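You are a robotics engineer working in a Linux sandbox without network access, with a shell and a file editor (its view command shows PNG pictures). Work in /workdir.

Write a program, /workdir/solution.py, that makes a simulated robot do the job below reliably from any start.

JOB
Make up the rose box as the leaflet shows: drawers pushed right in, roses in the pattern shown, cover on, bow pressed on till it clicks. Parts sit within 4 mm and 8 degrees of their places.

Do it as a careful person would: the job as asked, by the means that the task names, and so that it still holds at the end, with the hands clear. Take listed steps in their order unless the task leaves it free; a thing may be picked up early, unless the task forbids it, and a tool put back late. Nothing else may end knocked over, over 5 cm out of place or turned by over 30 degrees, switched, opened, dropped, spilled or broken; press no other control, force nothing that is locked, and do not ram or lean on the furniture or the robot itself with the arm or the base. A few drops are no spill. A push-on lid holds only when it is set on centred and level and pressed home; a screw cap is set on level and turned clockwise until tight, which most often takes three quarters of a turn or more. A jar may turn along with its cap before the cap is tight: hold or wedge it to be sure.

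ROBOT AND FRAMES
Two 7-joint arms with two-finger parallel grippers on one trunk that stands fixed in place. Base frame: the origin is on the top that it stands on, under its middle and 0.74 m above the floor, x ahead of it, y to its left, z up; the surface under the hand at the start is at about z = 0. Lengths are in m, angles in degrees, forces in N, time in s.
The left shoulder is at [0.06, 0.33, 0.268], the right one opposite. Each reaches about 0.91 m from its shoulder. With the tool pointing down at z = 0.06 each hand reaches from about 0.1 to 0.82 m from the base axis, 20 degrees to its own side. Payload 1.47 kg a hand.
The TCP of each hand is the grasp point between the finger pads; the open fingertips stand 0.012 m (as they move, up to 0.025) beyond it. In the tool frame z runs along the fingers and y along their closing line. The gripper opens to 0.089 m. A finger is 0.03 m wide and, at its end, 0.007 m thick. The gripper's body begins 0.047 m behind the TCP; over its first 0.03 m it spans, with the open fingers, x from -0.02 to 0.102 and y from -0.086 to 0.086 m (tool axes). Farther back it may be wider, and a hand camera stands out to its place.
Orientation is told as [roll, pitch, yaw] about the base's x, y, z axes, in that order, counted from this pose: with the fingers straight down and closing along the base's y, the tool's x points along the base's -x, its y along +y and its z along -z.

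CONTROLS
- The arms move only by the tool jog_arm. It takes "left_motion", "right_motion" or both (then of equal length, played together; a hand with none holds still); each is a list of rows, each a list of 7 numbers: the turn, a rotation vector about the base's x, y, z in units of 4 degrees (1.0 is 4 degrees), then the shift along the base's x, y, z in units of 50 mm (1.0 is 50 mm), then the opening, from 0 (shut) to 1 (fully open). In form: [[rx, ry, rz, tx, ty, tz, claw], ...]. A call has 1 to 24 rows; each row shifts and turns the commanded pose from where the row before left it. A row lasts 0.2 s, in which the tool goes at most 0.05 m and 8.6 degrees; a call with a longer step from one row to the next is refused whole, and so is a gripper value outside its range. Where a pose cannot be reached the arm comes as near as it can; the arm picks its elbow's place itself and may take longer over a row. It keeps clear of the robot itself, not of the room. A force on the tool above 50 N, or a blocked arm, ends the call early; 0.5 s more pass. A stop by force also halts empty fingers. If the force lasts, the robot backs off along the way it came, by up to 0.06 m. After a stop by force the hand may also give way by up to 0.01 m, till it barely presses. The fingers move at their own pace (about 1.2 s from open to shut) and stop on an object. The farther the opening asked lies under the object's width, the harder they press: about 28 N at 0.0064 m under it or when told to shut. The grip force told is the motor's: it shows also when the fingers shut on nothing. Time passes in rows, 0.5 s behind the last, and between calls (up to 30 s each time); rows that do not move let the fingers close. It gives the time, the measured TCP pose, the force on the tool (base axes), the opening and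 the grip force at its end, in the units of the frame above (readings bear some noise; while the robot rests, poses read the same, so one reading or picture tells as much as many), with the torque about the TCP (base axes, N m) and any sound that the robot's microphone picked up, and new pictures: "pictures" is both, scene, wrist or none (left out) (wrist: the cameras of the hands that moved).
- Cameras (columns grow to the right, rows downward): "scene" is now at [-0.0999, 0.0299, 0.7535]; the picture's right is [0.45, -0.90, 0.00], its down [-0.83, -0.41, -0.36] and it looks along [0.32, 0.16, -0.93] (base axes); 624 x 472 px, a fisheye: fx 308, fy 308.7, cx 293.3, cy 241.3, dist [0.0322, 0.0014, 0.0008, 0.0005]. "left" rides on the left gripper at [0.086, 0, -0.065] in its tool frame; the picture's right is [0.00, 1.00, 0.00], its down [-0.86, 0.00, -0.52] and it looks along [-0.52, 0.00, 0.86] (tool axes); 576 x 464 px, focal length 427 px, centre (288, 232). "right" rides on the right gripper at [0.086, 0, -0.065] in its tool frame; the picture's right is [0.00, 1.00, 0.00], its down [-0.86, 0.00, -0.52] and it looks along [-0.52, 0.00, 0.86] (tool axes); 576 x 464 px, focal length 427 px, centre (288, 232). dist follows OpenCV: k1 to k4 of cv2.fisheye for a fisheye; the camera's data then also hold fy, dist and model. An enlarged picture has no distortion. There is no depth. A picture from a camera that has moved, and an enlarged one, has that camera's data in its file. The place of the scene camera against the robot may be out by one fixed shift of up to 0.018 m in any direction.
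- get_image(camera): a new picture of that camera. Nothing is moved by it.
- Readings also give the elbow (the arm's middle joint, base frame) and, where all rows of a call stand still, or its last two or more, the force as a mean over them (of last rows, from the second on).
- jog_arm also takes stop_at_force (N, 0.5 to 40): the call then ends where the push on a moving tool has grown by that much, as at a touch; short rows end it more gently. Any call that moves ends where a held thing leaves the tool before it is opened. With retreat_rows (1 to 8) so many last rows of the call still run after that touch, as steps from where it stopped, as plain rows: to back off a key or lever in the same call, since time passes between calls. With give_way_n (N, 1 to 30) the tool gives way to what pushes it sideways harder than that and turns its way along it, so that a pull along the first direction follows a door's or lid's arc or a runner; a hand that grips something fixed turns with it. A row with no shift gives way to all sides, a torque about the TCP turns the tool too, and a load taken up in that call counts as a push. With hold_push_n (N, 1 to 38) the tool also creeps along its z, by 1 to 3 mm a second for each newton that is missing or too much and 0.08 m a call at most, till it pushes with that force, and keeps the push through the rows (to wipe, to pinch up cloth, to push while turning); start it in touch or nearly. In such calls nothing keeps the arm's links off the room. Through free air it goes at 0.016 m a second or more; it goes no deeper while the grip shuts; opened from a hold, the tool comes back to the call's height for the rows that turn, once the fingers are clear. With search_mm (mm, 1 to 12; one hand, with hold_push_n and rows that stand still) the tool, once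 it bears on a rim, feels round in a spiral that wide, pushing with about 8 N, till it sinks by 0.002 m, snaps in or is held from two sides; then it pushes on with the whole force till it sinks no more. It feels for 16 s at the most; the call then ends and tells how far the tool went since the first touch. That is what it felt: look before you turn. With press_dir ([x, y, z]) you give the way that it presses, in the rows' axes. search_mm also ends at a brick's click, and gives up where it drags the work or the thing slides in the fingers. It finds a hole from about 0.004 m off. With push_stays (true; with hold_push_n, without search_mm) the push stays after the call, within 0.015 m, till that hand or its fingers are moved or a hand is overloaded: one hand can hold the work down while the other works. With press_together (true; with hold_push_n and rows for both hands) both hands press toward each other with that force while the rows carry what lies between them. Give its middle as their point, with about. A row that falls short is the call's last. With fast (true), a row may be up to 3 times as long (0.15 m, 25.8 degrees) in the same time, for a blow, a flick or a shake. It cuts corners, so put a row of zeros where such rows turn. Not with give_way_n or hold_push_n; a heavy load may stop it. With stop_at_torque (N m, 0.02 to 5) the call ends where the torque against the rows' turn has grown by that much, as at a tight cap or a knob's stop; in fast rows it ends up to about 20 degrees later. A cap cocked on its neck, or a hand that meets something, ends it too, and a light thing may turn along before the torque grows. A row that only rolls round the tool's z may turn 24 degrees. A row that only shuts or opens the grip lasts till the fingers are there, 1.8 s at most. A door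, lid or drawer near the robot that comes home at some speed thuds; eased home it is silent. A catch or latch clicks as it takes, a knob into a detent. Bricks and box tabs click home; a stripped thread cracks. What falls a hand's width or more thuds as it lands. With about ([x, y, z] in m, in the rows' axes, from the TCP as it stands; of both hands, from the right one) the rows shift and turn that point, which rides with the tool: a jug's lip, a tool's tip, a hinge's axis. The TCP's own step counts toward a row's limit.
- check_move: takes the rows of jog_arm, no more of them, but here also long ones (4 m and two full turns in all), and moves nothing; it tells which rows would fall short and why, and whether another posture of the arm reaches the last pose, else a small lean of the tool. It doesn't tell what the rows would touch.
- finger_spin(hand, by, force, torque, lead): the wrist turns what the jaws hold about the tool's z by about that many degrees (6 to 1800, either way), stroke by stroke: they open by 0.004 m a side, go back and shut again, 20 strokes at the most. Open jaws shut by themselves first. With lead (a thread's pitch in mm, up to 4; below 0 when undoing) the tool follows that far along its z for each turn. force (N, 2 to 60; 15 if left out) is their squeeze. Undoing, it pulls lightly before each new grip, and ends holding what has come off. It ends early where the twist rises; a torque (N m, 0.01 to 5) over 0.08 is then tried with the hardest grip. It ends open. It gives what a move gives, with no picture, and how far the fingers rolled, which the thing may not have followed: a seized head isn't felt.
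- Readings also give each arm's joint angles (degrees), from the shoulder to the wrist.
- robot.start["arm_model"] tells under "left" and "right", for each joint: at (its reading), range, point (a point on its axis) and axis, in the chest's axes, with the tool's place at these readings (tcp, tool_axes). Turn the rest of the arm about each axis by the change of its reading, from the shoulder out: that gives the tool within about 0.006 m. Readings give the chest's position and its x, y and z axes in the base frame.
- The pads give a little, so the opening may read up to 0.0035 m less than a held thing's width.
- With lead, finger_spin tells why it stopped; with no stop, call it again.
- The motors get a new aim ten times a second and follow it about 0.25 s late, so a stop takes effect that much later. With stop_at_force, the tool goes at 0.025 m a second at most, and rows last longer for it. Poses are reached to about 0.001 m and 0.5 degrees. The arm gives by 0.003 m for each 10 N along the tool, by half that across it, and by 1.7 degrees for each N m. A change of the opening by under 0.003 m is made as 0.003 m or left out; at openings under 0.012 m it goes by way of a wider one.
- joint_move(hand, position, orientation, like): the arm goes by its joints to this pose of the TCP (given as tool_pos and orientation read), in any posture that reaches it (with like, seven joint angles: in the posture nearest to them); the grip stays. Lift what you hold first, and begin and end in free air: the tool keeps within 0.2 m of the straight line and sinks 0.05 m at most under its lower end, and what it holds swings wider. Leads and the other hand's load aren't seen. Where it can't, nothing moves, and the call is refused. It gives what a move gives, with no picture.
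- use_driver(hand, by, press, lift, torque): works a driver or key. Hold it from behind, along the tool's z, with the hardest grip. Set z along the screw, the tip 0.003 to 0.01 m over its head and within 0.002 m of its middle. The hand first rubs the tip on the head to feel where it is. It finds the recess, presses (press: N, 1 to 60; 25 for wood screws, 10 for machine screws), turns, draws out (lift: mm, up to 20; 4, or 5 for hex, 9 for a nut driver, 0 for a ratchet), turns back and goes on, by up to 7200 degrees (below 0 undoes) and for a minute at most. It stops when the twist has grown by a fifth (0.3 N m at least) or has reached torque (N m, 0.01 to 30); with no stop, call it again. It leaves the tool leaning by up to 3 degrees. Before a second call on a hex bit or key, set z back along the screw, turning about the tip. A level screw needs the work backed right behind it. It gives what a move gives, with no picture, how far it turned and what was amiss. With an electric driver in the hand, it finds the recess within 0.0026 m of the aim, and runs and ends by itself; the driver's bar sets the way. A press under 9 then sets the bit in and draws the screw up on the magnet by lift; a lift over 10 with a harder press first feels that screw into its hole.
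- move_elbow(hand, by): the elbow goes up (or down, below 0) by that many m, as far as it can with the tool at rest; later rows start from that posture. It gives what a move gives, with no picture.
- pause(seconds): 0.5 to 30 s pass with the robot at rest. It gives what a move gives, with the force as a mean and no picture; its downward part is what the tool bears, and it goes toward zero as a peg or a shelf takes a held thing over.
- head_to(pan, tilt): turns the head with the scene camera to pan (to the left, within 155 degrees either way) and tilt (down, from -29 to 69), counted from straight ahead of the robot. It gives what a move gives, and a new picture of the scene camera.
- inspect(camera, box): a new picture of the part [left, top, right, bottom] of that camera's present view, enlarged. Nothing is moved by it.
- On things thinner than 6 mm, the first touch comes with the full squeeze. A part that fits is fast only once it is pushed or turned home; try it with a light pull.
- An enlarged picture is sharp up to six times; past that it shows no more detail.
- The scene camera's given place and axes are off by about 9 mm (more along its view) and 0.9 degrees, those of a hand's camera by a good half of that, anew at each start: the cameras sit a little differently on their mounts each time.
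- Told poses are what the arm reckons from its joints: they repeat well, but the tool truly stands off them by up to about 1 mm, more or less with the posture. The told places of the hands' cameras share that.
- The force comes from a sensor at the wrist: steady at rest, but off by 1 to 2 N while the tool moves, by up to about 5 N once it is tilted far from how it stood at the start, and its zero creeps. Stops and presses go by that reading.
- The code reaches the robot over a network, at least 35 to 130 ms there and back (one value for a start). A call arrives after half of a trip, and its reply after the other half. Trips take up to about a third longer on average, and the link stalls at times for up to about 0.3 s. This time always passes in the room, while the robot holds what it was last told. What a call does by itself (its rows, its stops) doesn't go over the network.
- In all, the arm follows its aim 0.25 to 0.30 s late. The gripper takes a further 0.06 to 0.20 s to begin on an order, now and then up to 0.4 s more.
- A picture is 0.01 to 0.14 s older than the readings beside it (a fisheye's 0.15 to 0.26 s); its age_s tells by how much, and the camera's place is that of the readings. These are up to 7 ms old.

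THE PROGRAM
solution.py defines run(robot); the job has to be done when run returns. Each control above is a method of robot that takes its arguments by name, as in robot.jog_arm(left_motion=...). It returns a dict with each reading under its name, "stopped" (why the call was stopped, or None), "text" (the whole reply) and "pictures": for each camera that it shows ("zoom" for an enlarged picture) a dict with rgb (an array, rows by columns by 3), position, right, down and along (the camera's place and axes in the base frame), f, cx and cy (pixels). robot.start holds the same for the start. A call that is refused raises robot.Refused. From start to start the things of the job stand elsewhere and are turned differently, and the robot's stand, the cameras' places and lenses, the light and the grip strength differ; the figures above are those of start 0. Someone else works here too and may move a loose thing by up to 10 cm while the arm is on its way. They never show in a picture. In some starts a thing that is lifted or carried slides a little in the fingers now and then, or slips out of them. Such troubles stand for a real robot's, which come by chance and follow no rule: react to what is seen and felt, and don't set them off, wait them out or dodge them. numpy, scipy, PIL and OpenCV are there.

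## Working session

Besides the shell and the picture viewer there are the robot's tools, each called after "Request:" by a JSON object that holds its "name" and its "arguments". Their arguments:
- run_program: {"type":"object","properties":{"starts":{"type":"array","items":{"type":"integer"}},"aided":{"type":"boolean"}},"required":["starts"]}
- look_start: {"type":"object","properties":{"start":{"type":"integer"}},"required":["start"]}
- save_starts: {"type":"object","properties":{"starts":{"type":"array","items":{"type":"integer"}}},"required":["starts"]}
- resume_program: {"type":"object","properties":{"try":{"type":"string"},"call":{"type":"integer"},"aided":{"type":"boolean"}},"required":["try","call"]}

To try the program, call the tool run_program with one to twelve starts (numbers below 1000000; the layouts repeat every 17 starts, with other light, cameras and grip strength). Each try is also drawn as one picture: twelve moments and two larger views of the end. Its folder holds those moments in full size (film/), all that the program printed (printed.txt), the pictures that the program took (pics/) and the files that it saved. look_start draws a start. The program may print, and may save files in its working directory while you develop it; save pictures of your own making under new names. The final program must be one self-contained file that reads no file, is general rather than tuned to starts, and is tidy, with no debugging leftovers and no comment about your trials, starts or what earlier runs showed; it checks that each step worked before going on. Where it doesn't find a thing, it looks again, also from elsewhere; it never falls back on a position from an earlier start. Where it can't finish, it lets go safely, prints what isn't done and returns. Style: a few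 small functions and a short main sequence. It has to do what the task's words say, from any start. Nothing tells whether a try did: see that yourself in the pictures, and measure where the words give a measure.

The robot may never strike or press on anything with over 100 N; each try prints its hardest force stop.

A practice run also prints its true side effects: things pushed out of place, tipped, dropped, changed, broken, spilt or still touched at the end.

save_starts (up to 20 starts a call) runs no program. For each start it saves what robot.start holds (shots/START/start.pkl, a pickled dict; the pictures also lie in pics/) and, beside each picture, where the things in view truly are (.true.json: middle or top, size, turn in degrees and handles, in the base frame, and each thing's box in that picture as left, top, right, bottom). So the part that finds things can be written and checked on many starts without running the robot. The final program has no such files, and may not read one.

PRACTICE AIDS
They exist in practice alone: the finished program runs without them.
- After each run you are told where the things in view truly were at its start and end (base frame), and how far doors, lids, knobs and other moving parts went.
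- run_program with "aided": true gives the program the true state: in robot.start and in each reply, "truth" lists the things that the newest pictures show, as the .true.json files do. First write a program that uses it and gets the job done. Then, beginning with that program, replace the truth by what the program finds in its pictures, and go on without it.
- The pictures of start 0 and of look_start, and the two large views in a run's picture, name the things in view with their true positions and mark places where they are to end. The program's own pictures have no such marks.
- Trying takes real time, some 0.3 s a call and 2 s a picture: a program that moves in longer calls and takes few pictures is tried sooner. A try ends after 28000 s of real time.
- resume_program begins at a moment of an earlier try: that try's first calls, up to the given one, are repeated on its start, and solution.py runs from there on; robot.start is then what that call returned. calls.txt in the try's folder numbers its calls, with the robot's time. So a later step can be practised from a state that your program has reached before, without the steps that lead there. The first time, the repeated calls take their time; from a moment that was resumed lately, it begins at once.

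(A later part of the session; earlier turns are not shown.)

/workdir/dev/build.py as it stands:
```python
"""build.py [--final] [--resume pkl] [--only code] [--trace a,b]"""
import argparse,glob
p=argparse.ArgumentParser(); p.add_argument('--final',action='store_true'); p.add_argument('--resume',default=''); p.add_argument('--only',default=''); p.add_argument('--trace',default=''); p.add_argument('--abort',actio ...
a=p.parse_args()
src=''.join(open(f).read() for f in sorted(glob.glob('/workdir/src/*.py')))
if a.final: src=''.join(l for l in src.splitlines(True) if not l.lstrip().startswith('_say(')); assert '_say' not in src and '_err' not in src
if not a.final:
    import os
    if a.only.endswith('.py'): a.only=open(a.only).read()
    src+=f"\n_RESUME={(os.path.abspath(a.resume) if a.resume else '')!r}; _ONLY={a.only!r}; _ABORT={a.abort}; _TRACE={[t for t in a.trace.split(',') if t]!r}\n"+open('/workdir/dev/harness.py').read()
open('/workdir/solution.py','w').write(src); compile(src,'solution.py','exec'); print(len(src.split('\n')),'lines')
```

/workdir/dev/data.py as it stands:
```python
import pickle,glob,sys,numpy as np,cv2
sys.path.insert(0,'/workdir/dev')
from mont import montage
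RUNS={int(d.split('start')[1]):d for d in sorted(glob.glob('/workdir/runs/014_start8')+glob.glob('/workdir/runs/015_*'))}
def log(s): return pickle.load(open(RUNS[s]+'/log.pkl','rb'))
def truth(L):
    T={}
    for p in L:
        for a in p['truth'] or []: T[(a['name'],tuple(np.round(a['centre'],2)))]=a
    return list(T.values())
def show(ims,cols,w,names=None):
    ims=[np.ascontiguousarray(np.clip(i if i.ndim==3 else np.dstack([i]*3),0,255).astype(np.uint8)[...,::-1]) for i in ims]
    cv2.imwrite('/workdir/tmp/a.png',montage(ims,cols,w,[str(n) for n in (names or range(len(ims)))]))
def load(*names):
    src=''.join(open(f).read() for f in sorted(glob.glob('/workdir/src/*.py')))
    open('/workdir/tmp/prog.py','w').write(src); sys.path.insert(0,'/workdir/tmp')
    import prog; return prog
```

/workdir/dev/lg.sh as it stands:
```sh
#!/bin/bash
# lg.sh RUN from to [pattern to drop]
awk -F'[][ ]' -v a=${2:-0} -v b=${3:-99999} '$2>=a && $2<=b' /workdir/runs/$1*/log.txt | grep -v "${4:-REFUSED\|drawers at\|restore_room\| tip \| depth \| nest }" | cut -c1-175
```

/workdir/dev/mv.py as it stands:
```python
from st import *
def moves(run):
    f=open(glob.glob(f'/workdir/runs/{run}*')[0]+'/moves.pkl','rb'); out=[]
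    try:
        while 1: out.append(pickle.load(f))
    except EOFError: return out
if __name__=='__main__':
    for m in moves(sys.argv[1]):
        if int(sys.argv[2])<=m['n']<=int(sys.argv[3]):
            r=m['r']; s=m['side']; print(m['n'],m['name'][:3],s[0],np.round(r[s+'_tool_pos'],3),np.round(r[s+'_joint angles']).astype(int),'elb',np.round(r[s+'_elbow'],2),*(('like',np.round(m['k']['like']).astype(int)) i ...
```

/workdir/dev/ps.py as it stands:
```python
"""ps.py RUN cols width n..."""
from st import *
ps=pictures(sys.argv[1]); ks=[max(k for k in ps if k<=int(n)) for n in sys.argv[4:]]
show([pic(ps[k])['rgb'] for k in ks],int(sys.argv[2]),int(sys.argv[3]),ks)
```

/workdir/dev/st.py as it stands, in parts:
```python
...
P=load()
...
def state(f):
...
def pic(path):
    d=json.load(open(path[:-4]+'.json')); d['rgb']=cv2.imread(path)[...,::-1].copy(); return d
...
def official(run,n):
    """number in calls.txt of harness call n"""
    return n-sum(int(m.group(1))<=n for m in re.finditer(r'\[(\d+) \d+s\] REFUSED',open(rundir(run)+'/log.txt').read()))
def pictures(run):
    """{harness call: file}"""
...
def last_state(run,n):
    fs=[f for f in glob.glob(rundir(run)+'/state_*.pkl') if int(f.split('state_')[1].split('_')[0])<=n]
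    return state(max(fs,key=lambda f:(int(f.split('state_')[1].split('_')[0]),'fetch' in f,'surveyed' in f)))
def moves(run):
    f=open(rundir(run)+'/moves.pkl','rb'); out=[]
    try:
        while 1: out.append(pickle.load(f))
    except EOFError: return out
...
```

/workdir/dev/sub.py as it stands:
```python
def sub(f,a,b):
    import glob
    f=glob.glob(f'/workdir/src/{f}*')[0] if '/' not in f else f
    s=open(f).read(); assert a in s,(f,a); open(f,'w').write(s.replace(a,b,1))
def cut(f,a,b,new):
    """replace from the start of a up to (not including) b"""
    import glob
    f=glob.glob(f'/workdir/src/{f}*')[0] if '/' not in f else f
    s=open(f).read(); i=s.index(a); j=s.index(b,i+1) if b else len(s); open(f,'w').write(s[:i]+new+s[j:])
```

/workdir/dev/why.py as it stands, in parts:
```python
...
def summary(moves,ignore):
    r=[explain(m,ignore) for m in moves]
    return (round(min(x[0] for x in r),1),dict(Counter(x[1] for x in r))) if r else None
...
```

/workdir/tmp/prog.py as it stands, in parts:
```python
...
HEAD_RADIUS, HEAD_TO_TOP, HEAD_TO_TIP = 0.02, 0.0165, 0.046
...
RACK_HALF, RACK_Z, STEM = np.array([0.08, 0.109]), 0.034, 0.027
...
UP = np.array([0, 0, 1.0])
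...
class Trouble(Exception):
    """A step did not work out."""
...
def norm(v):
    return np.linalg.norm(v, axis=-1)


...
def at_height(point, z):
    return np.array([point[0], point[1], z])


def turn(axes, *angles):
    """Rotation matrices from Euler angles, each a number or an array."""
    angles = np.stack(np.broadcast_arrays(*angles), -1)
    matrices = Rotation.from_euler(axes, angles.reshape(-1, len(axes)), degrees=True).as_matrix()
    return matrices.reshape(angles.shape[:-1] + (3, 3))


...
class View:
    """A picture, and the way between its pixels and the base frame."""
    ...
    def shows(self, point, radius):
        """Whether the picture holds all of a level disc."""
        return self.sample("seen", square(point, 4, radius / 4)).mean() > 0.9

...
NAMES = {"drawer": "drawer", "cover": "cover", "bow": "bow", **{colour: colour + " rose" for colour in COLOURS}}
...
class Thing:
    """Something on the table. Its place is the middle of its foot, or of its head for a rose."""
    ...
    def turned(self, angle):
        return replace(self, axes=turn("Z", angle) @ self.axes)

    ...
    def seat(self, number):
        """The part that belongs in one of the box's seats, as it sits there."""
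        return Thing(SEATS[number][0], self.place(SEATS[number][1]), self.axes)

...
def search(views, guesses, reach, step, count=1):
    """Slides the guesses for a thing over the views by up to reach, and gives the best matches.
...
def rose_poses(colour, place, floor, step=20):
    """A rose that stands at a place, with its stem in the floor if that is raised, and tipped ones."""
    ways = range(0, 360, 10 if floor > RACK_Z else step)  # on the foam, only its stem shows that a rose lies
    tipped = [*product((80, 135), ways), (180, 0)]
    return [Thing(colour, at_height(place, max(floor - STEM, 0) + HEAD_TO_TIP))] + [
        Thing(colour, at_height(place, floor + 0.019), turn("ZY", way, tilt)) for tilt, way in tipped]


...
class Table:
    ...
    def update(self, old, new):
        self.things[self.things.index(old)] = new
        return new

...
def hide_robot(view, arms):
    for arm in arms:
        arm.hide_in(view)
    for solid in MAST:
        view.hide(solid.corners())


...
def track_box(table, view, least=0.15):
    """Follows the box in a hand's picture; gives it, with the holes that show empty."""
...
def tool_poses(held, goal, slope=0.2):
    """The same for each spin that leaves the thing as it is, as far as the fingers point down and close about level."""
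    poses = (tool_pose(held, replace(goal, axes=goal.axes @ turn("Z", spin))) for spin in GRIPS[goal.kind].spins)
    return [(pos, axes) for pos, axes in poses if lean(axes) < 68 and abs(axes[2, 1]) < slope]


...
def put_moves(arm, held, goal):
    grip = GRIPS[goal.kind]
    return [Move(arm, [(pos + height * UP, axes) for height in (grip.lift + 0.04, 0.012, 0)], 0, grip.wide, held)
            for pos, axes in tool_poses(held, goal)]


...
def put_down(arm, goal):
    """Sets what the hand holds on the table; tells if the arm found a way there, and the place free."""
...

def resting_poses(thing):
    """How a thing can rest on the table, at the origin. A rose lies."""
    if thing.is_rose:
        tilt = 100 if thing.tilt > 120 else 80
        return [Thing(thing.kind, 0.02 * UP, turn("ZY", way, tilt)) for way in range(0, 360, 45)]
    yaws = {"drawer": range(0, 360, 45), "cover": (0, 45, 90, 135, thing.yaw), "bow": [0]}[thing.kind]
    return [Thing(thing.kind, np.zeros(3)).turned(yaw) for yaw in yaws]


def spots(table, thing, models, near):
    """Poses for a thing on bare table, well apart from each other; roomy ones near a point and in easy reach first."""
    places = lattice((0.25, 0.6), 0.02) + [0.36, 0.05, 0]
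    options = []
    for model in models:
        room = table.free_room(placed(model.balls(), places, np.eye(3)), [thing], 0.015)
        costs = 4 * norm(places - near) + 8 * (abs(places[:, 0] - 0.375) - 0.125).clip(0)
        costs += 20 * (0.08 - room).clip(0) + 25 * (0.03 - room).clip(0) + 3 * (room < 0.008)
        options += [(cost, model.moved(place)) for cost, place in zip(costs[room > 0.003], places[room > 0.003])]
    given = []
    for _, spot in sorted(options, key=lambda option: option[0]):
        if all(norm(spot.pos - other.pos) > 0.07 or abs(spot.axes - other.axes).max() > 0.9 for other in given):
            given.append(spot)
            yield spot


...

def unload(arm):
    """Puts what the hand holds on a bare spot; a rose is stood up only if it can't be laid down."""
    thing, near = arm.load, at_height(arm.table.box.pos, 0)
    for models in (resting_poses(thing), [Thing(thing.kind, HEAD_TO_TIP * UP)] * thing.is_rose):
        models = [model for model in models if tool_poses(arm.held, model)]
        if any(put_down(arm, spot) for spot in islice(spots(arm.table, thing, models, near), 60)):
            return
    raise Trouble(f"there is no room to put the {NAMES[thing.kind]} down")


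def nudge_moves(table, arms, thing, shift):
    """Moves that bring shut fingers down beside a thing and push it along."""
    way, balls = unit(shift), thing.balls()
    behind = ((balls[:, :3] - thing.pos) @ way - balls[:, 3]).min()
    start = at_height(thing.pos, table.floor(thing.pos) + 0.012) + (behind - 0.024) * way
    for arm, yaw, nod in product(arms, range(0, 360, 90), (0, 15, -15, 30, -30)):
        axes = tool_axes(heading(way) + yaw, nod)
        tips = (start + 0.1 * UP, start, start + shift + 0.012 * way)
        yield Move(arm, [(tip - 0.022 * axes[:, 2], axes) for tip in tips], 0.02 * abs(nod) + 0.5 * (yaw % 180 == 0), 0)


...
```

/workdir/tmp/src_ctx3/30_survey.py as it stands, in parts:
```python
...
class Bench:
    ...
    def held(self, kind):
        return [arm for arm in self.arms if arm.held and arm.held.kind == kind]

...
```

View /workdir/tmp/a.png

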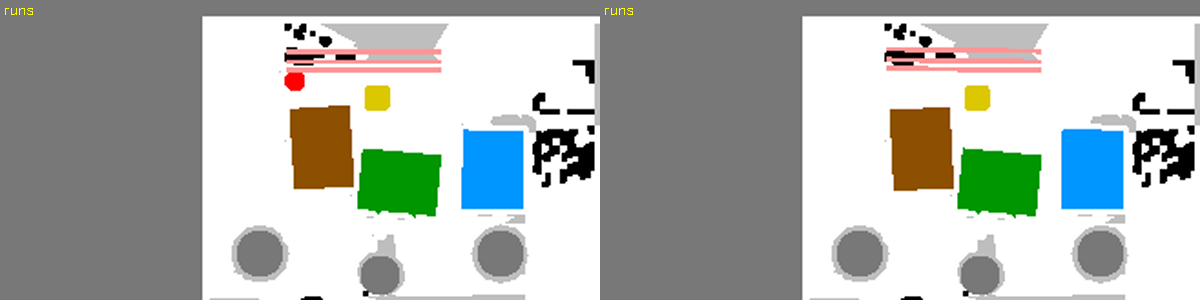

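```bash
cd /workdir/dev; bash lg.sh 042_start57 602 613 "REFUSED\|drawers at" | cut -c1-170; cat > k42.py <<'EOF'
from why import *
from itertools import islice
np.set_printoptions(suppress=True,linewidth=160,precision=3)
b=state('../runs/042_start57/state_630_surveyed.pkl'); arm=[a for a in b.arms if a.held][0]
print(arm.side,arm.held.pos,arm.held.axes[:,2],arm.load.tilt)
for tilt in (80,100,120,135,150,180):
    models=[P.Thing('red',0.02*P.UP,P.turn('ZY',w,tilt)) for w in range(0,360,45)]
    models=[m for m in models if P.tool_poses(arm.held,m)]
    r=[summary(P.put_moves(arm,arm.held,s),[]) for s in islice(P.spots(b.table,arm.load,models,P.at_height(b.table.box.pos,0)),12)]
    print(tilt,len(models),[(float(x[0]),list(x[1])) for x in r][:6])
EOF
python3 k42.py; python3 ps.py 042_start57 3 500 606 608 308
```

```text
[602 1027s] planted 0.8 0.84 0.0
[602 1027s] == fetch [9] real 833 cpu 147
[602 1027s] set aside red(0.535,0.234,0.019 y154 t156 s0.68)<0.1,0.4 t160> right [ 0.49 -0.09  0.02] 12.4 30
[608 1068s] hover red(0.533,0.236,0.019 y180 t168 s0.67)<0.6,0.3 t160> [-0.0003 -0.0003  0.    ] 0.59
[613 1078s] TROUBLE there is no room to put the red rose down | unload:1647 < set_aside:1636 < <genexpr>:2157 < fetch:2157
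right [0.   0.   0.02] [-0.27  -0.     0.963] 164.43877619684935
80 0 []
100 8 [(inf, ['table']), (inf, ['table']), (inf, ['box']), (inf, ['box']), (inf, ['table']), (inf, ['wall'])]
120 8 [(0.8, ['ok']), (0.8, ['ok']), (inf, ['cover', 'links0']), (inf, ['box']), (1.4, ['ok']), (inf, ['wall'])]
135 8 [(0.7, ['ok']), (0.6, ['leaflet', 'ok']), (inf, ['cover']), (inf, ['box']), (0.9, ['ok']), (0.6, ['wall', 'ok'])]
150 8 [(1.5, ['links1', 'links0', 'ok']), (0.6, ['ok']), (0.4, ['ok']), (1.1, ['box', 'ok']), (1.3, ['ok', 'links1']), (0.6, ['ok'])]
180 8 [(0.4, ['ok']), (0.4, ['ok']), (0.4, ['ok']), (0.4, ['ok']), (0.4, ['ok']), (0.4, ['ok'])]
```

View /workdir/tmp/a.png

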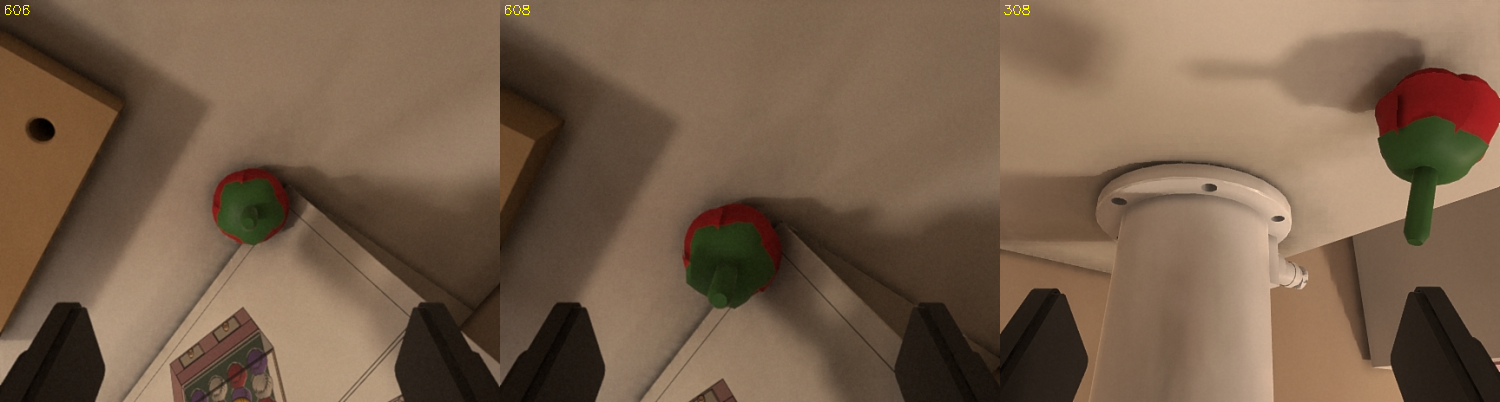

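```bash
cd /workdir/dev; python3 - <<'EOF'
from sub import *
cut('40','def resting_poses','def spots','''def tipped(rose, tilt):
    return [Thing(rose.kind, 0.02 * UP, turn("ZY", way, tilt)) for way in range(0, 360, 45)]


def resting_poses(thing):
    """How a thing can rest on the table, at the origin. A rose lies."""
    if thing.is_rose:
        return tipped(thing, 100 if thing.tilt > 120 else 80)
    yaws = {"drawer": range(0, 360, 45), "cover": (0, 45, 90, 135, thing.yaw), "bow": [0]}[thing.kind]
    return [Thing(thing.kind, np.zeros(3)).turned(yaw) for yaw in yaws]


''')
cut('40','def unload','def nudge_moves','''def unload(arm):
    """Puts what the hand holds on a bare spot; a rose is set on its rim or stood up only if it can't be laid down."""
    thing, near = arm.load, at_height(arm.table.box.pos, 0)
    choices = [resting_poses(thing)]
    if thing.is_rose:
        choices = [tipped(thing, tilt) for tilt in (80, 100, 115, 140)] + [[Thing(thing.kind, HEAD_TO_TIP * UP)]]
    for models in choices:
        models = [model for model in models if tool_poses(arm.held, model)]
        if any(put_down(arm, spot) for spot in islice(spots(arm.table, thing, models, near), 60)):
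            return
    raise Trouble(f"there is no room to put the {NAMES[thing.kind]} down")


''')
sub('16','''    tipped = [*product((80, 135), ways), (180, 0)]
    return [Thing(colour, at_height(place, max(floor - STEM, 0) + HEAD_TO_TIP))] + [
        Thing(colour, at_height(place, floor + 0.019), turn("ZY", way, tilt)) for tilt, way in tipped]''','''    return [Thing(colour, at_height(place, max(floor - STEM, 0) + HEAD_TO_TIP))] + [
        Thing(colour, at_height(place, floor + 0.019), turn("ZY", way, tilt))
        for tilt, way in [*product((80, 135), ways), (180, 0)]]''')
EOF
cd ..; python3 dev/build.py --resume runs/042_start57/state_615_survey.pkl --abort; cd dev; python3 -c "
from st import *
print(official('042_start57',615))"; sed -n 612,618p ../runs/042_start57/calls.txt; sed -n 1,40p harness.py
```

```text
2357 lines
615
612 1076.5 s jog_arm
613 1077.5 s jog_arm
614 1081.3 s jog_arm
615 1083.0 s jog_arm
616 1085.6 s joint_move
617 1088.1 s joint_move
618 1089.0 s joint_move


# ================================================================ dev harness
import pickle as _pk, time as _time, os as _os, traceback as _tb
class _Proxy:
    def __init__(s, robot): s._r=robot; s.n=0; s.start=robot.start; s.Refused=robot.Refused; s.truth={}; s.t=0; s.texts=[]; s._note(robot.start)
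    def _note(s,r):
        s.last=r.get('truth') or getattr(s,'__dict__').get('last',[])
        for a in r.get('truth') or []:
            s.truth={k:v for k,v in s.truth.items() if not (v['name']==a['name'] and (a['name'] not in('soap rose','soap drawer') or norm(np.subtract(v['centre'],a['centre']))<0.02))}
            s.truth[id(a)]=a
        s.t=r.get('time',s.t)
    def __getattr__(s,name):
        f=getattr(s._r,name)
        def g(**k):
            s.n+=1
            try: r=f(**k)
            except s.Refused as e: _say('REFUSED',name,k.get('hand'),np.round(k.get('position',0),2),np.round(k.get('like',0)),str(e)[:60]); raise
            if r.get('pictures') and name in('get_image','inspect','head_to'): open('shots.txt','a').write(f'{s.n} ')
            s._note(r); side=k.get('hand') or ('left' if 'left_motion' in k else 'right' if 'right_motion' in k else None)
            if side:
                _pk.dump(dict(n=s.n,name=name,side=side,k=k,r={a:b for a,b in r.items() if a not in('pictures','text','truth')}),_MOVES); _MOVES.flush()
            for l in r['text'].split('\n'):
                if l.startswith(('left_','right_','chest','head','time','stops so far','hardest press')) or 'changed by as much' in l or 'picture' in l or not l.strip() or l.startswith('taken') or 'of its own' in l or 'joints allow' in l: continue
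                _say('   text:',l[:160],loud='leant' in l or 'limit' in l)
            if _ABORT and ('leant' in r['text'] or 'blocked' in r['text']): raise SystemExit
            return r
        return g
_R=None; _T0=_time.time()
_LOG=open('log.txt','w'); _MOVES=open('moves.pkl','wb')
def _say(*a,loud=False):
    print(f'[{_R.n} {_R.t:.0f}s]',*a,file=_LOG,flush=True)
    if loud: print(f'[{_R.n}]',*a,flush=True)
_NAME={'box':'rose box','drawer':'soap drawer','cover':'clear cover','bow':'dotted bow','rack':'rose carrier'}
def _err(t):
    s=f'{t.kind}({t.pos[0]:.3f},{t.pos[1]:.3f},{t.pos[2]:.3f} y{t.yaw:.0f}'+(f' t{t.tilt:.0f}' if t.tilt>1 else '')+f' s{t.score:.2f})'
    c=[a for a in _R.truth.values() if _NAME.get(t.kind,'soap rose' if t.is_rose else '')==a['name']]
    if not c: return s
    pos=t.place([0,-0.0065,0]) if t.kind=='drawer' else t.place([0,0,-0.0148]) if t.is_rose else t.pos
    a=min(c,key=lambda a:norm(a['centre'][:2]-pos[:2])); d=(pos[:2]-a['centre'][:2])*1000
```

Request:
{"name": "resume_program", "arguments": {"try": "runs/042_start57", "call": 615, "aided": true}}

```text
start 57: the program ran to its end; ended at 1227 s after 94 calls; force stops 0; side effects: none; picture: runs/043_start57/film.png
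truly, at the start (base frame, m): rose box middle [0.256, -0.053, 0.037], turned -93.0 degrees; soap drawer middle [0.43, -0.129, 0.015], turned -170.0 degrees; soap drawer middle [0.607, -0.296, 0.015], turned 141.0 degrees; soap rose middle [0.529, 0.236, 0.034], turned 149.0 degrees; soap rose middle [0.436, 0.163, 0.038], turned -87.0 degrees; soap rose middle [0.439, 0.105, 0.038], turned -87.0 degrees; soap rose middle [0.482, 0.311, 0.031], turned -17.0 degrees; soap rose middle [0.378, 0.16, 0.038], turned -87.0 degrees; soap rose middle [0.381, 0.103, 0.038], turned -87.0 degrees; soap rose middle [0.308, 0.4, 0.016], turned 3.0 degrees; soap rose middle [0.32, 0.158, 0.038], turned -87.0 degrees; soap rose middle [0.323, 0.1, 0.038], turned -87.0 degrees; soap rose middle [0.117, 0.226, 0.031], turned 178.0 degrees; soap rose middle [0.262, 0.155, 0.038], turned -87.0 degrees; soap rose middle [0.265, 0.097, 0.038], turned -87.0 degrees; clear cover middle [0.291, -0.309, 0.037], turned -1.0 degrees
truly, at the end (base frame, m): rose box middle [0.261, -0.056, 0.037], turned -96.0 degrees; soap drawer middle [0.228, -0.003, 0.019], turned -96.0 degrees; soap drawer middle [0.218, -0.101, 0.019], turned -96.0 degrees; soap rose middle [0.213, -0.026, 0.078], turned -125.0 degrees; soap rose middle [0.208, -0.075, 0.078], turned -63.0 degrees; soap rose middle [0.204, -0.125, 0.078], turned -93.0 degrees; soap rose middle [0.303, -0.136, 0.078], turned -21.0 degrees; soap rose middle [0.254, -0.13, 0.078], turned -110.0 degrees; soap rose middle [0.218, 0.024, 0.078], turned -65.0 degrees; soap rose middle [0.318, 0.014, 0.078], turned -33.0 degrees; soap rose middle [0.268, 0.019, 0.078], turned -76.0 degrees; soap rose middle [0.263, -0.031, 0.078], turned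 -110.0 degrees; soap rose middle [0.254, -0.082, 0.089], turned -30.0 degrees; soap rose middle [0.313, -0.036, 0.078], turned -61.0 degrees; soap rose middle [0.308, -0.085, 0.078], turned -79.0 degrees; clear cover middle [0.261, -0.057, 0.103], turned 84.0 degrees
The rose box is made up.
[709] END real 581s cpu 11s
```

```bash
cd /workdir/dev; bash lg.sh 043_start57 600 800 "REFUSED\|drawers at\|restore_room" | cut -c1-170; python3 -c "
from st import *
print(list(pictures('043_start57')))"
```

```text
[630 1098s] surveyed walls [0.71, 0.48, 2.0] missing {} real 437s
[637 1118s] == fetch [9] real 454 cpu 5
[637 1118s] set aside red(0.430,-0.130,0.020 y-45 t115 s0.00)<11.5,5.5 t80> right [ 0.43 -0.13  0.02] 7.2 100
[643 1129s] hover red(0.425,-0.131,0.019 y-76 t91 s0.80)<0.9,-0.7 t80> [ 0.0001 -0.0008  0.    ] 0.75
[644 1130s] == fetch [9] real 465 cpu 8
[644 1130s] plan red(0.425,-0.132,0.019 y-76 t91 s0.80)<1.0,-1.1 t80> right 9 3.3 140
[649 1135s] hover red(0.425,-0.130,0.019 y104 t80 s0.82)<0.4,0.5 t80> [0.0002 0.0001 0.    ] 0.83
[656 1148s] tip [24.4 -0.  58. ] [21.9 -0.  59.6] True True 1 true [ 7.8 -0.3 33.8] t29 dyaw -48.7
[658 1153s] depth 0.0241 [0.0, 2.5, 0.3]
[662 1157s] planted 1.7 0.89 0.0
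[662 1157s] == fetch [14] real 499 cpu 9
[662 1157s] plan cover(0.291,-0.309,0.000 y-0 s0.58)<-0.4,0.4 0.8> right 14 2.1 180
[669 1166s] hover cover(0.291,-0.309,0.000 y-1 s0.37)<-0.4,-0.2 0.4> [0.0011 0.0015 0.    ] 0.8
[676 1177s] check_box 0.0039 0.55 0.55
[676 1177s] cover in hand cover(0.252,-0.038,0.210 y83 s0.10)<-0.3,0.6 -0.6> cover(0.252,-0.039,0.210 y84 s0.37)<-0.1,0.0 0.4> true [-0.4 -0.1 44.3] t0 dyaw -0.4
[678 1182s] nest (0.003, 0.014, 1) [-0.0007 -0.0002  0.0002]
[679 1184s] nest (0.003, 0.002, 1) [ 0.0002  0.0006 -0.0001]
[680 1185s] nest (-0.004, 0.002, 1) [ 0.0002  0.0004 -0.0004]
[681 1186s] nest (-0.003, 0.003, 0) [-0.0005  0.0001  0.0003]
[682 1187s] nest (-0.003, -0.005, 0) [ 0.0002 -0.0003  0.0049]
[685 1191s] cover top 0.1206
[686 1194s] == fetch [15] real 541 cpu 11
[686 1194s] plan bow(0.488,0.009,0.000 y0 s0.76) left 15 1.0 180
[691 1199s] hover bow(0.490,0.010,0.000 y0 s0.94) [-0.0003  0.0004  0.    ] 0.91
[698 1209s] peg [ 0.0011 -0.0007  0.    ] 0.9225847125053406 
[701 1213s] bow [ 0.0008 -0.0001  0.0175] [-0.3, -0.2, 0.2]
[702 1215s]    text: the left tool went since the first touch: [0.0, 0.0008, -0.0173]
[702 1215s]    text: heard: snap
[702 1215s]    text: stopped in row 8 (left hand): it sank and bears again, or is held from two sides; the commanded pose is now the measured one
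[702 1215s] press 20 [ 0.2625 -0.0551  0.1564] [-0.7, 0.5, 1.9]
[702 1215s] bow [ 0.0009  0.0003 -0.0003] [-0.7, 0.5, 1.9]
[709 1227s] END real 581s cpu 11s
[619, 620, 621, 622, 624, 626, 628, 630, 641, 643, 646, 649, 656, 662, 664, 667, 669, 676, 689, 691, 698]
```

View /workdir/runs/043_start57/film.png

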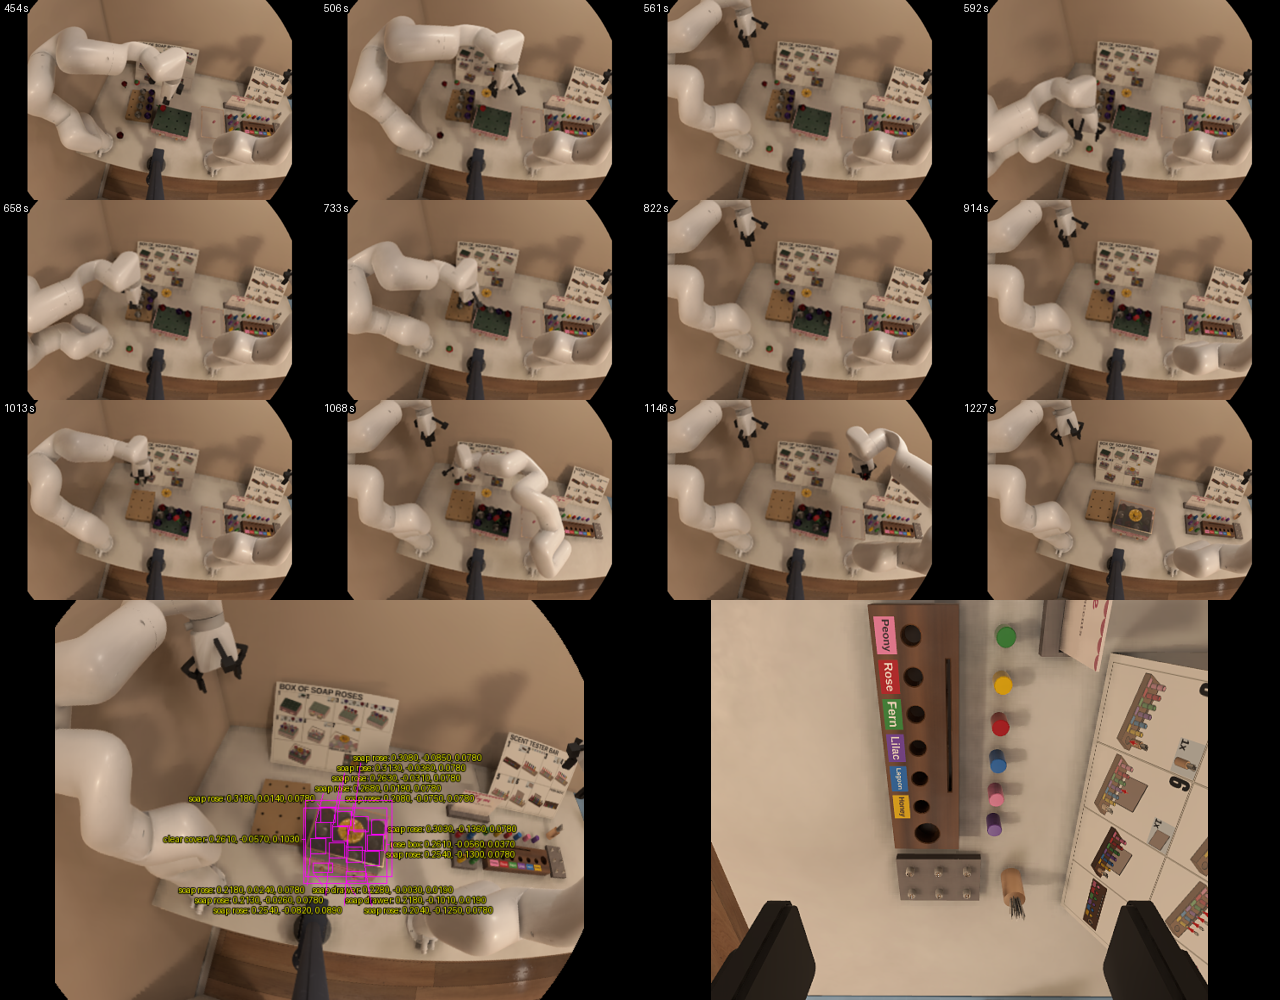

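```bash
cd /workdir/dev; python3 ps.py 043_start57 3 520 656 662 664 ; python3 mv.py 043_start57 655 663 | cut -c1-170
```

```text
655 joi r [ 0.213 -0.044  0.209] [ 34 -30  25 146  14  63 -50] elb [-0.04 -0.37  0.55] like [ 34 -31  25 146  14  63 -50] 
657 jog r [ 0.209 -0.015  0.148] [ 30   6  44 125 -16  79 -17] elb [ 0.1  -0.26  0.56] [-0.1  0.9  0.9] 0.0307 
658 jog r [ 0.208 -0.015  0.112] [ 31  10  43 128 -20  74 -14] elb [ 0.12 -0.25  0.55] [0.  2.5 0.3] 0.0307 STOP
659 jog r [ 0.208 -0.015  0.112] [ 31  10  43 128 -20  74 -14] elb [ 0.12 -0.25  0.55] [-0.8  0.9  0.8] 0.042 
660 jog r [ 0.208 -0.016  0.153] [ 30   4  44 126 -15  79 -18] elb [ 0.09 -0.27  0.56] [-0.2  1.   0.8] 0.042 
661 jog r [ 0.213 -0.044  0.209] [ 33 -31  26 146  15  63 -51] elb [-0.05 -0.37  0.54] [-0.4  0.7  0.8] 0.042 
663 joi r [ 0.274 -0.083  0.225] [  32  -30   -1  149   32   64 -104] elb [-0.03 -0.39  0.55] like [  31  -30    0  149   32   64 -104] 
```

View /workdir/tmp/a.png

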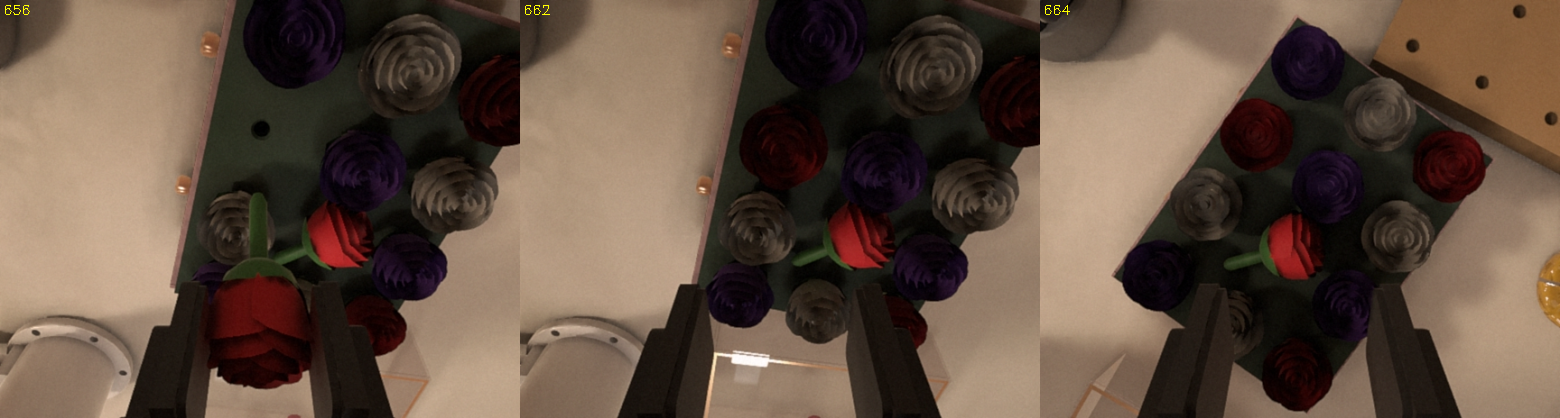

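```bash
cd /workdir/dev; python3 - <<'EOF'
from st import *
a=pictures('042_start57'); b=pictures('043_start57')
ks=[(a,502),(a,512),(a,624),(b,624)]
show([pic(p[max(k for k in p if k<=n)])['rgb'] for p,n in ks],4,400,[n for _,n in ks])
EOF
bash lg.sh 042_start57 488 512 "REFUSED\|drawers at" | cut -c1-170; python3 mv.py 042_start57 502 511 | cut -c1-170
```

```text
[488 852s] == fetch [6] real 678 cpu 132
[488 852s] plan red(0.430,-0.130,0.020 y-45 t100 s0.00)<2.3,-1.3 t100> right 6 6.3 140
[494 859s] hover red(0.434,-0.131,0.019 y136 t80 s0.83)<0.0,0.5 t80> [ 0.0003 -0.0001  0.    ] 0.82
[502 874s] tip [ 16.8 -16.2  59.9] [17.7 -0.  63.3] True True 3 true [ 3.1 -7.5 37.9] t34 dyaw -89.9
[505 878s] depth -0.0017 [0.2, 0.7, 1.2]
[508 882s] depth 0.0272 [-0.1, 0.9, 1.0]
[512 887s] planted 0.5 0.92 0.0
[512 887s] == fetch [8 9 10 11] real 716 cpu 134
[512 887s] plan purple(0.381,0.103,0.053 y0 s0.98)<-0.1,-0.1 t0> left 8 1.2 180
503 jog r [ 0.243 -0.069  0.149] [ 49 -17  25 150 -30  59 -15] elb [ 0.02 -0.35  0.56] [0.  0.9 1.3] 0.032 
504 jog r [ 0.244 -0.07   0.139] [ 49 -16  25 151 -31  57 -14] elb [ 0.02 -0.34  0.56] [-0.1  0.6  2.2] 0.032 STOP
505 jog r [ 0.243 -0.07   0.138] [ 49 -16  25 151 -31  57 -14] elb [ 0.02 -0.34  0.56] [0.2 0.7 1.2] 0.032 STOP
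506 jog r [ 0.243 -0.07   0.15 ] [ 49 -17  25 150 -29  59 -16] elb [ 0.02 -0.35  0.56] [0.1 0.8 1.2] 0.032 
507 jog r [ 0.243 -0.066  0.152] [ 49 -18  25 150 -29  58 -16] elb [ 0.02 -0.35  0.56] [0.2 0.6 1. ] 0.032 
508 jog r [ 0.243 -0.068  0.113] [ 48 -12  26 152 -33  52 -10] elb [ 0.03 -0.33  0.56] [-0.1  0.9  1. ] 0.032 STOP
509 jog r [ 0.243 -0.067  0.113] [ 48 -12  26 152 -33  52 -10] elb [ 0.03 -0.33  0.56] [0.2 0.8 1.5] 0.042 
510 jog r [ 0.243 -0.067  0.153] [ 49 -18  24 150 -28  58 -17] elb [ 0.01 -0.35  0.56] [0.1 1.  1.1] 0.0415 
511 jog r [ 0.262 -0.096  0.208] [ 54 -31  -4 149  -2  62 -61] elb [ 0.   -0.42  0.55] [0.4 0.6 1. ] 0.0415 
```

View /workdir/tmp/a.png

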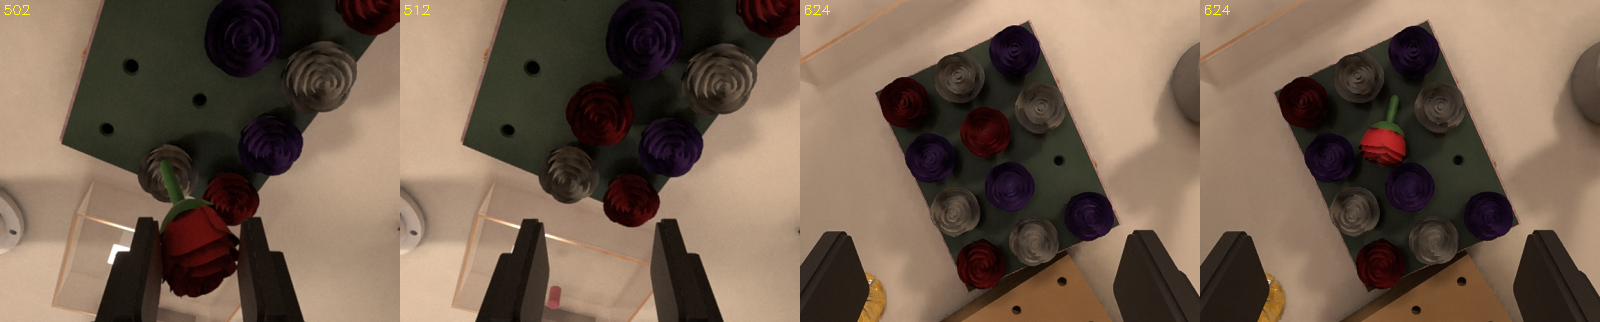

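```bash
cd /workdir/dev; cat > k43.py <<'EOF'
from st import *
import time
np.set_printoptions(suppress=True,linewidth=160,precision=2)
out=[];ims=[];T=0
for d in sorted(glob.glob('/workdir/runs/0[34]*')):
    run=d.split('/')[-1]
    if int(run[:3])<35 or not glob.glob(d+'/log.txt'): continue
    lines=open(d+'/log.txt').readlines(); ps=pictures(run); ms=moves(run)
    for l in lines:
        if '] plan cover' not in l: continue
        n=int(l[1:].split()[0]); 
        if not [k for k in ps if k>n]: continue
        k=min(k for k in ps if k>n)
        b=last_state(run,k)
        for mm in ms:
            if mm['n']<=k: b.arms[0].readings.update(mm['r'])
        arm=[x for x in b.arms if x.side in ps[k]]
        if not arm: continue
        arm=arm[0]
        v=P.View(arm.camera,pic(ps[k])); P.hide_robot(v,b.arms)
        box,holes=P.track_box(b.table,v)
        for s in range(12):
            g=box.seat(s); t0=time.time()
            r=P.search([v],P.rose_poses(g.kind,g.pos,0.074),0.02,0.0015)[0]; T+=time.time()-t0
            sh=v.shows(g.pos,0.02); e=1000*P.norm(r.pos-g.pos)
            out.append((sh,r.tilt,r.score,e))
            if sh and (r.tilt>1 or r.score<0.4 or e>6): print(run,k,s,g.kind,sh,round(r.tilt),round(r.score,2),round(e,1))
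out=np.array(out); print(len(out),out[:,0].mean(),T/len(out)); o=out[out[:,0]>0]; print(np.percentile(o[:,2],[0,1,5,50]),np.percentile(o[:,3],[50,95,99,100]))
o=out[out[:,0]==0]; print('hidden',(o[:,1]>1).sum(),len(o),o[o[:,1]>1][:,2].max(initial=0))
EOF
time python3 k43.py
```

```text
035_start7 491 11 purple True 80 0.66 9.0
038_start19 549 7 white True 0 0.37 3.1
038_start19 549 9 red True 80 0.73 2.1
040_start58 400 4 white True 0 0.36 2.7
041_start64 359 4 white True 0 0.38 2.3
043_start57 664 6 red True 80 0.71 10.8
624 0.8221153846153846 0.10120428258027786
[0.36 0.46 0.63 0.91] [ 0.9   1.84  2.37 10.82]
hidden 9 111 0.12245520787047959
real	1m10.064s
user	1m9.877s
sys	0m0.176s
```

```bash
cd /workdir/dev; python3 - <<'EOF'
from st import *
ks=[('035_start7',491),('038_start19',549),('038_start19',547)]
show([pic(pictures(r)[max(k for k in pictures(r) if k<=n)])['rgb'] for r,n in ks],3,480,[n for _,n in ks])
EOF
bash lg.sh 038_start19 525 560 "REFUSED\|drawers at" | cut -c1-150; bash lg.sh 035_start7 470 500 "REFUSED\|drawers at" | cut -c1-150
```

```text
[527 806s] hover red(0.188,0.198,0.053 y-80 t80 s0.83)<-2.8,16.8 t0> [-0.0002  0.0016  0.    ] 0.67
[528 807s] == fetch [9] real 779 cpu 98
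[528 807s] plan red(0.188,0.198,0.053 y-80 t80 s0.83)<-2.8,16.8 t0> left 9 4.1 140
[532 812s] hover red(0.188,0.199,0.053 y-88 t80 s0.83)<-0.7,17.4 t0> [0.0007 0.0034 0.    ] 0.61
[540 824s] tip [-2.6 -0.1 66.4] [-29.    0.   55.6] True True 1 true [13.6  0.6 29.5] t40 dyaw -13.6
[542 828s] depth 0.0309 [0.2, -0.9, 1.2]
[546 832s] planted 1.8 0.54
[546 832s] == fetch [14] real 812 cpu 101
[546 832s] plan cover(0.330,-0.317,0.000 y2 s0.53)<1.1,-0.7 0.2> right 14 1.6 180
[553 841s] hover cover(0.328,-0.316,0.000 y2 s0.44)<-1.4,-0.5 -0.4> [0.0017 0.0003 0.    ] 0.83
[560 853s] check_box 0.0057 0.6
[560 853s] cover in hand cover(0.320,-0.083,0.208 y90 s0.13)<-0.7,-0.8 0.2> cover(0.320,-0.082,0.208 y91 s0.44)<-0.8,-0.2 0.7> true [-0.3  0.9 45.6] t
[470 761s] == fetch [8] real 732 cpu 89
[470 761s] plan purple(0.450,0.150,0.020 y-90 t100 s0.00)<0.0,-2.6 t100> left 8 5.0 140
[476 768s] hover purple(0.446,0.147,0.019 y92 t80 s0.57)<0.5,0.3 t80> [-0.0001  0.0004  0.    ] 0.79
[483 780s] tip [15.5 -0.7 62.4] [15.7  0.  62.9] True True 1 true [ 5.2  0.1 34.7] t20 dyaw 76.3
[485 785s] depth 0.026 [0.4, 0.0, 1.3]
[489 789s] planted 0.0
[489 789s] == fetch [14] real 761 cpu 90
[489 789s] plan cover(0.170,0.070,0.000 y-45 s0.65)<0.2,0.0 0.2> left 14 1.9 180
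[496 799s] hover cover(0.170,0.070,0.000 y-45 s0.48)<0.2,0.1 0.4> [ 0.0015 -0.      0.    ] 0.84
```

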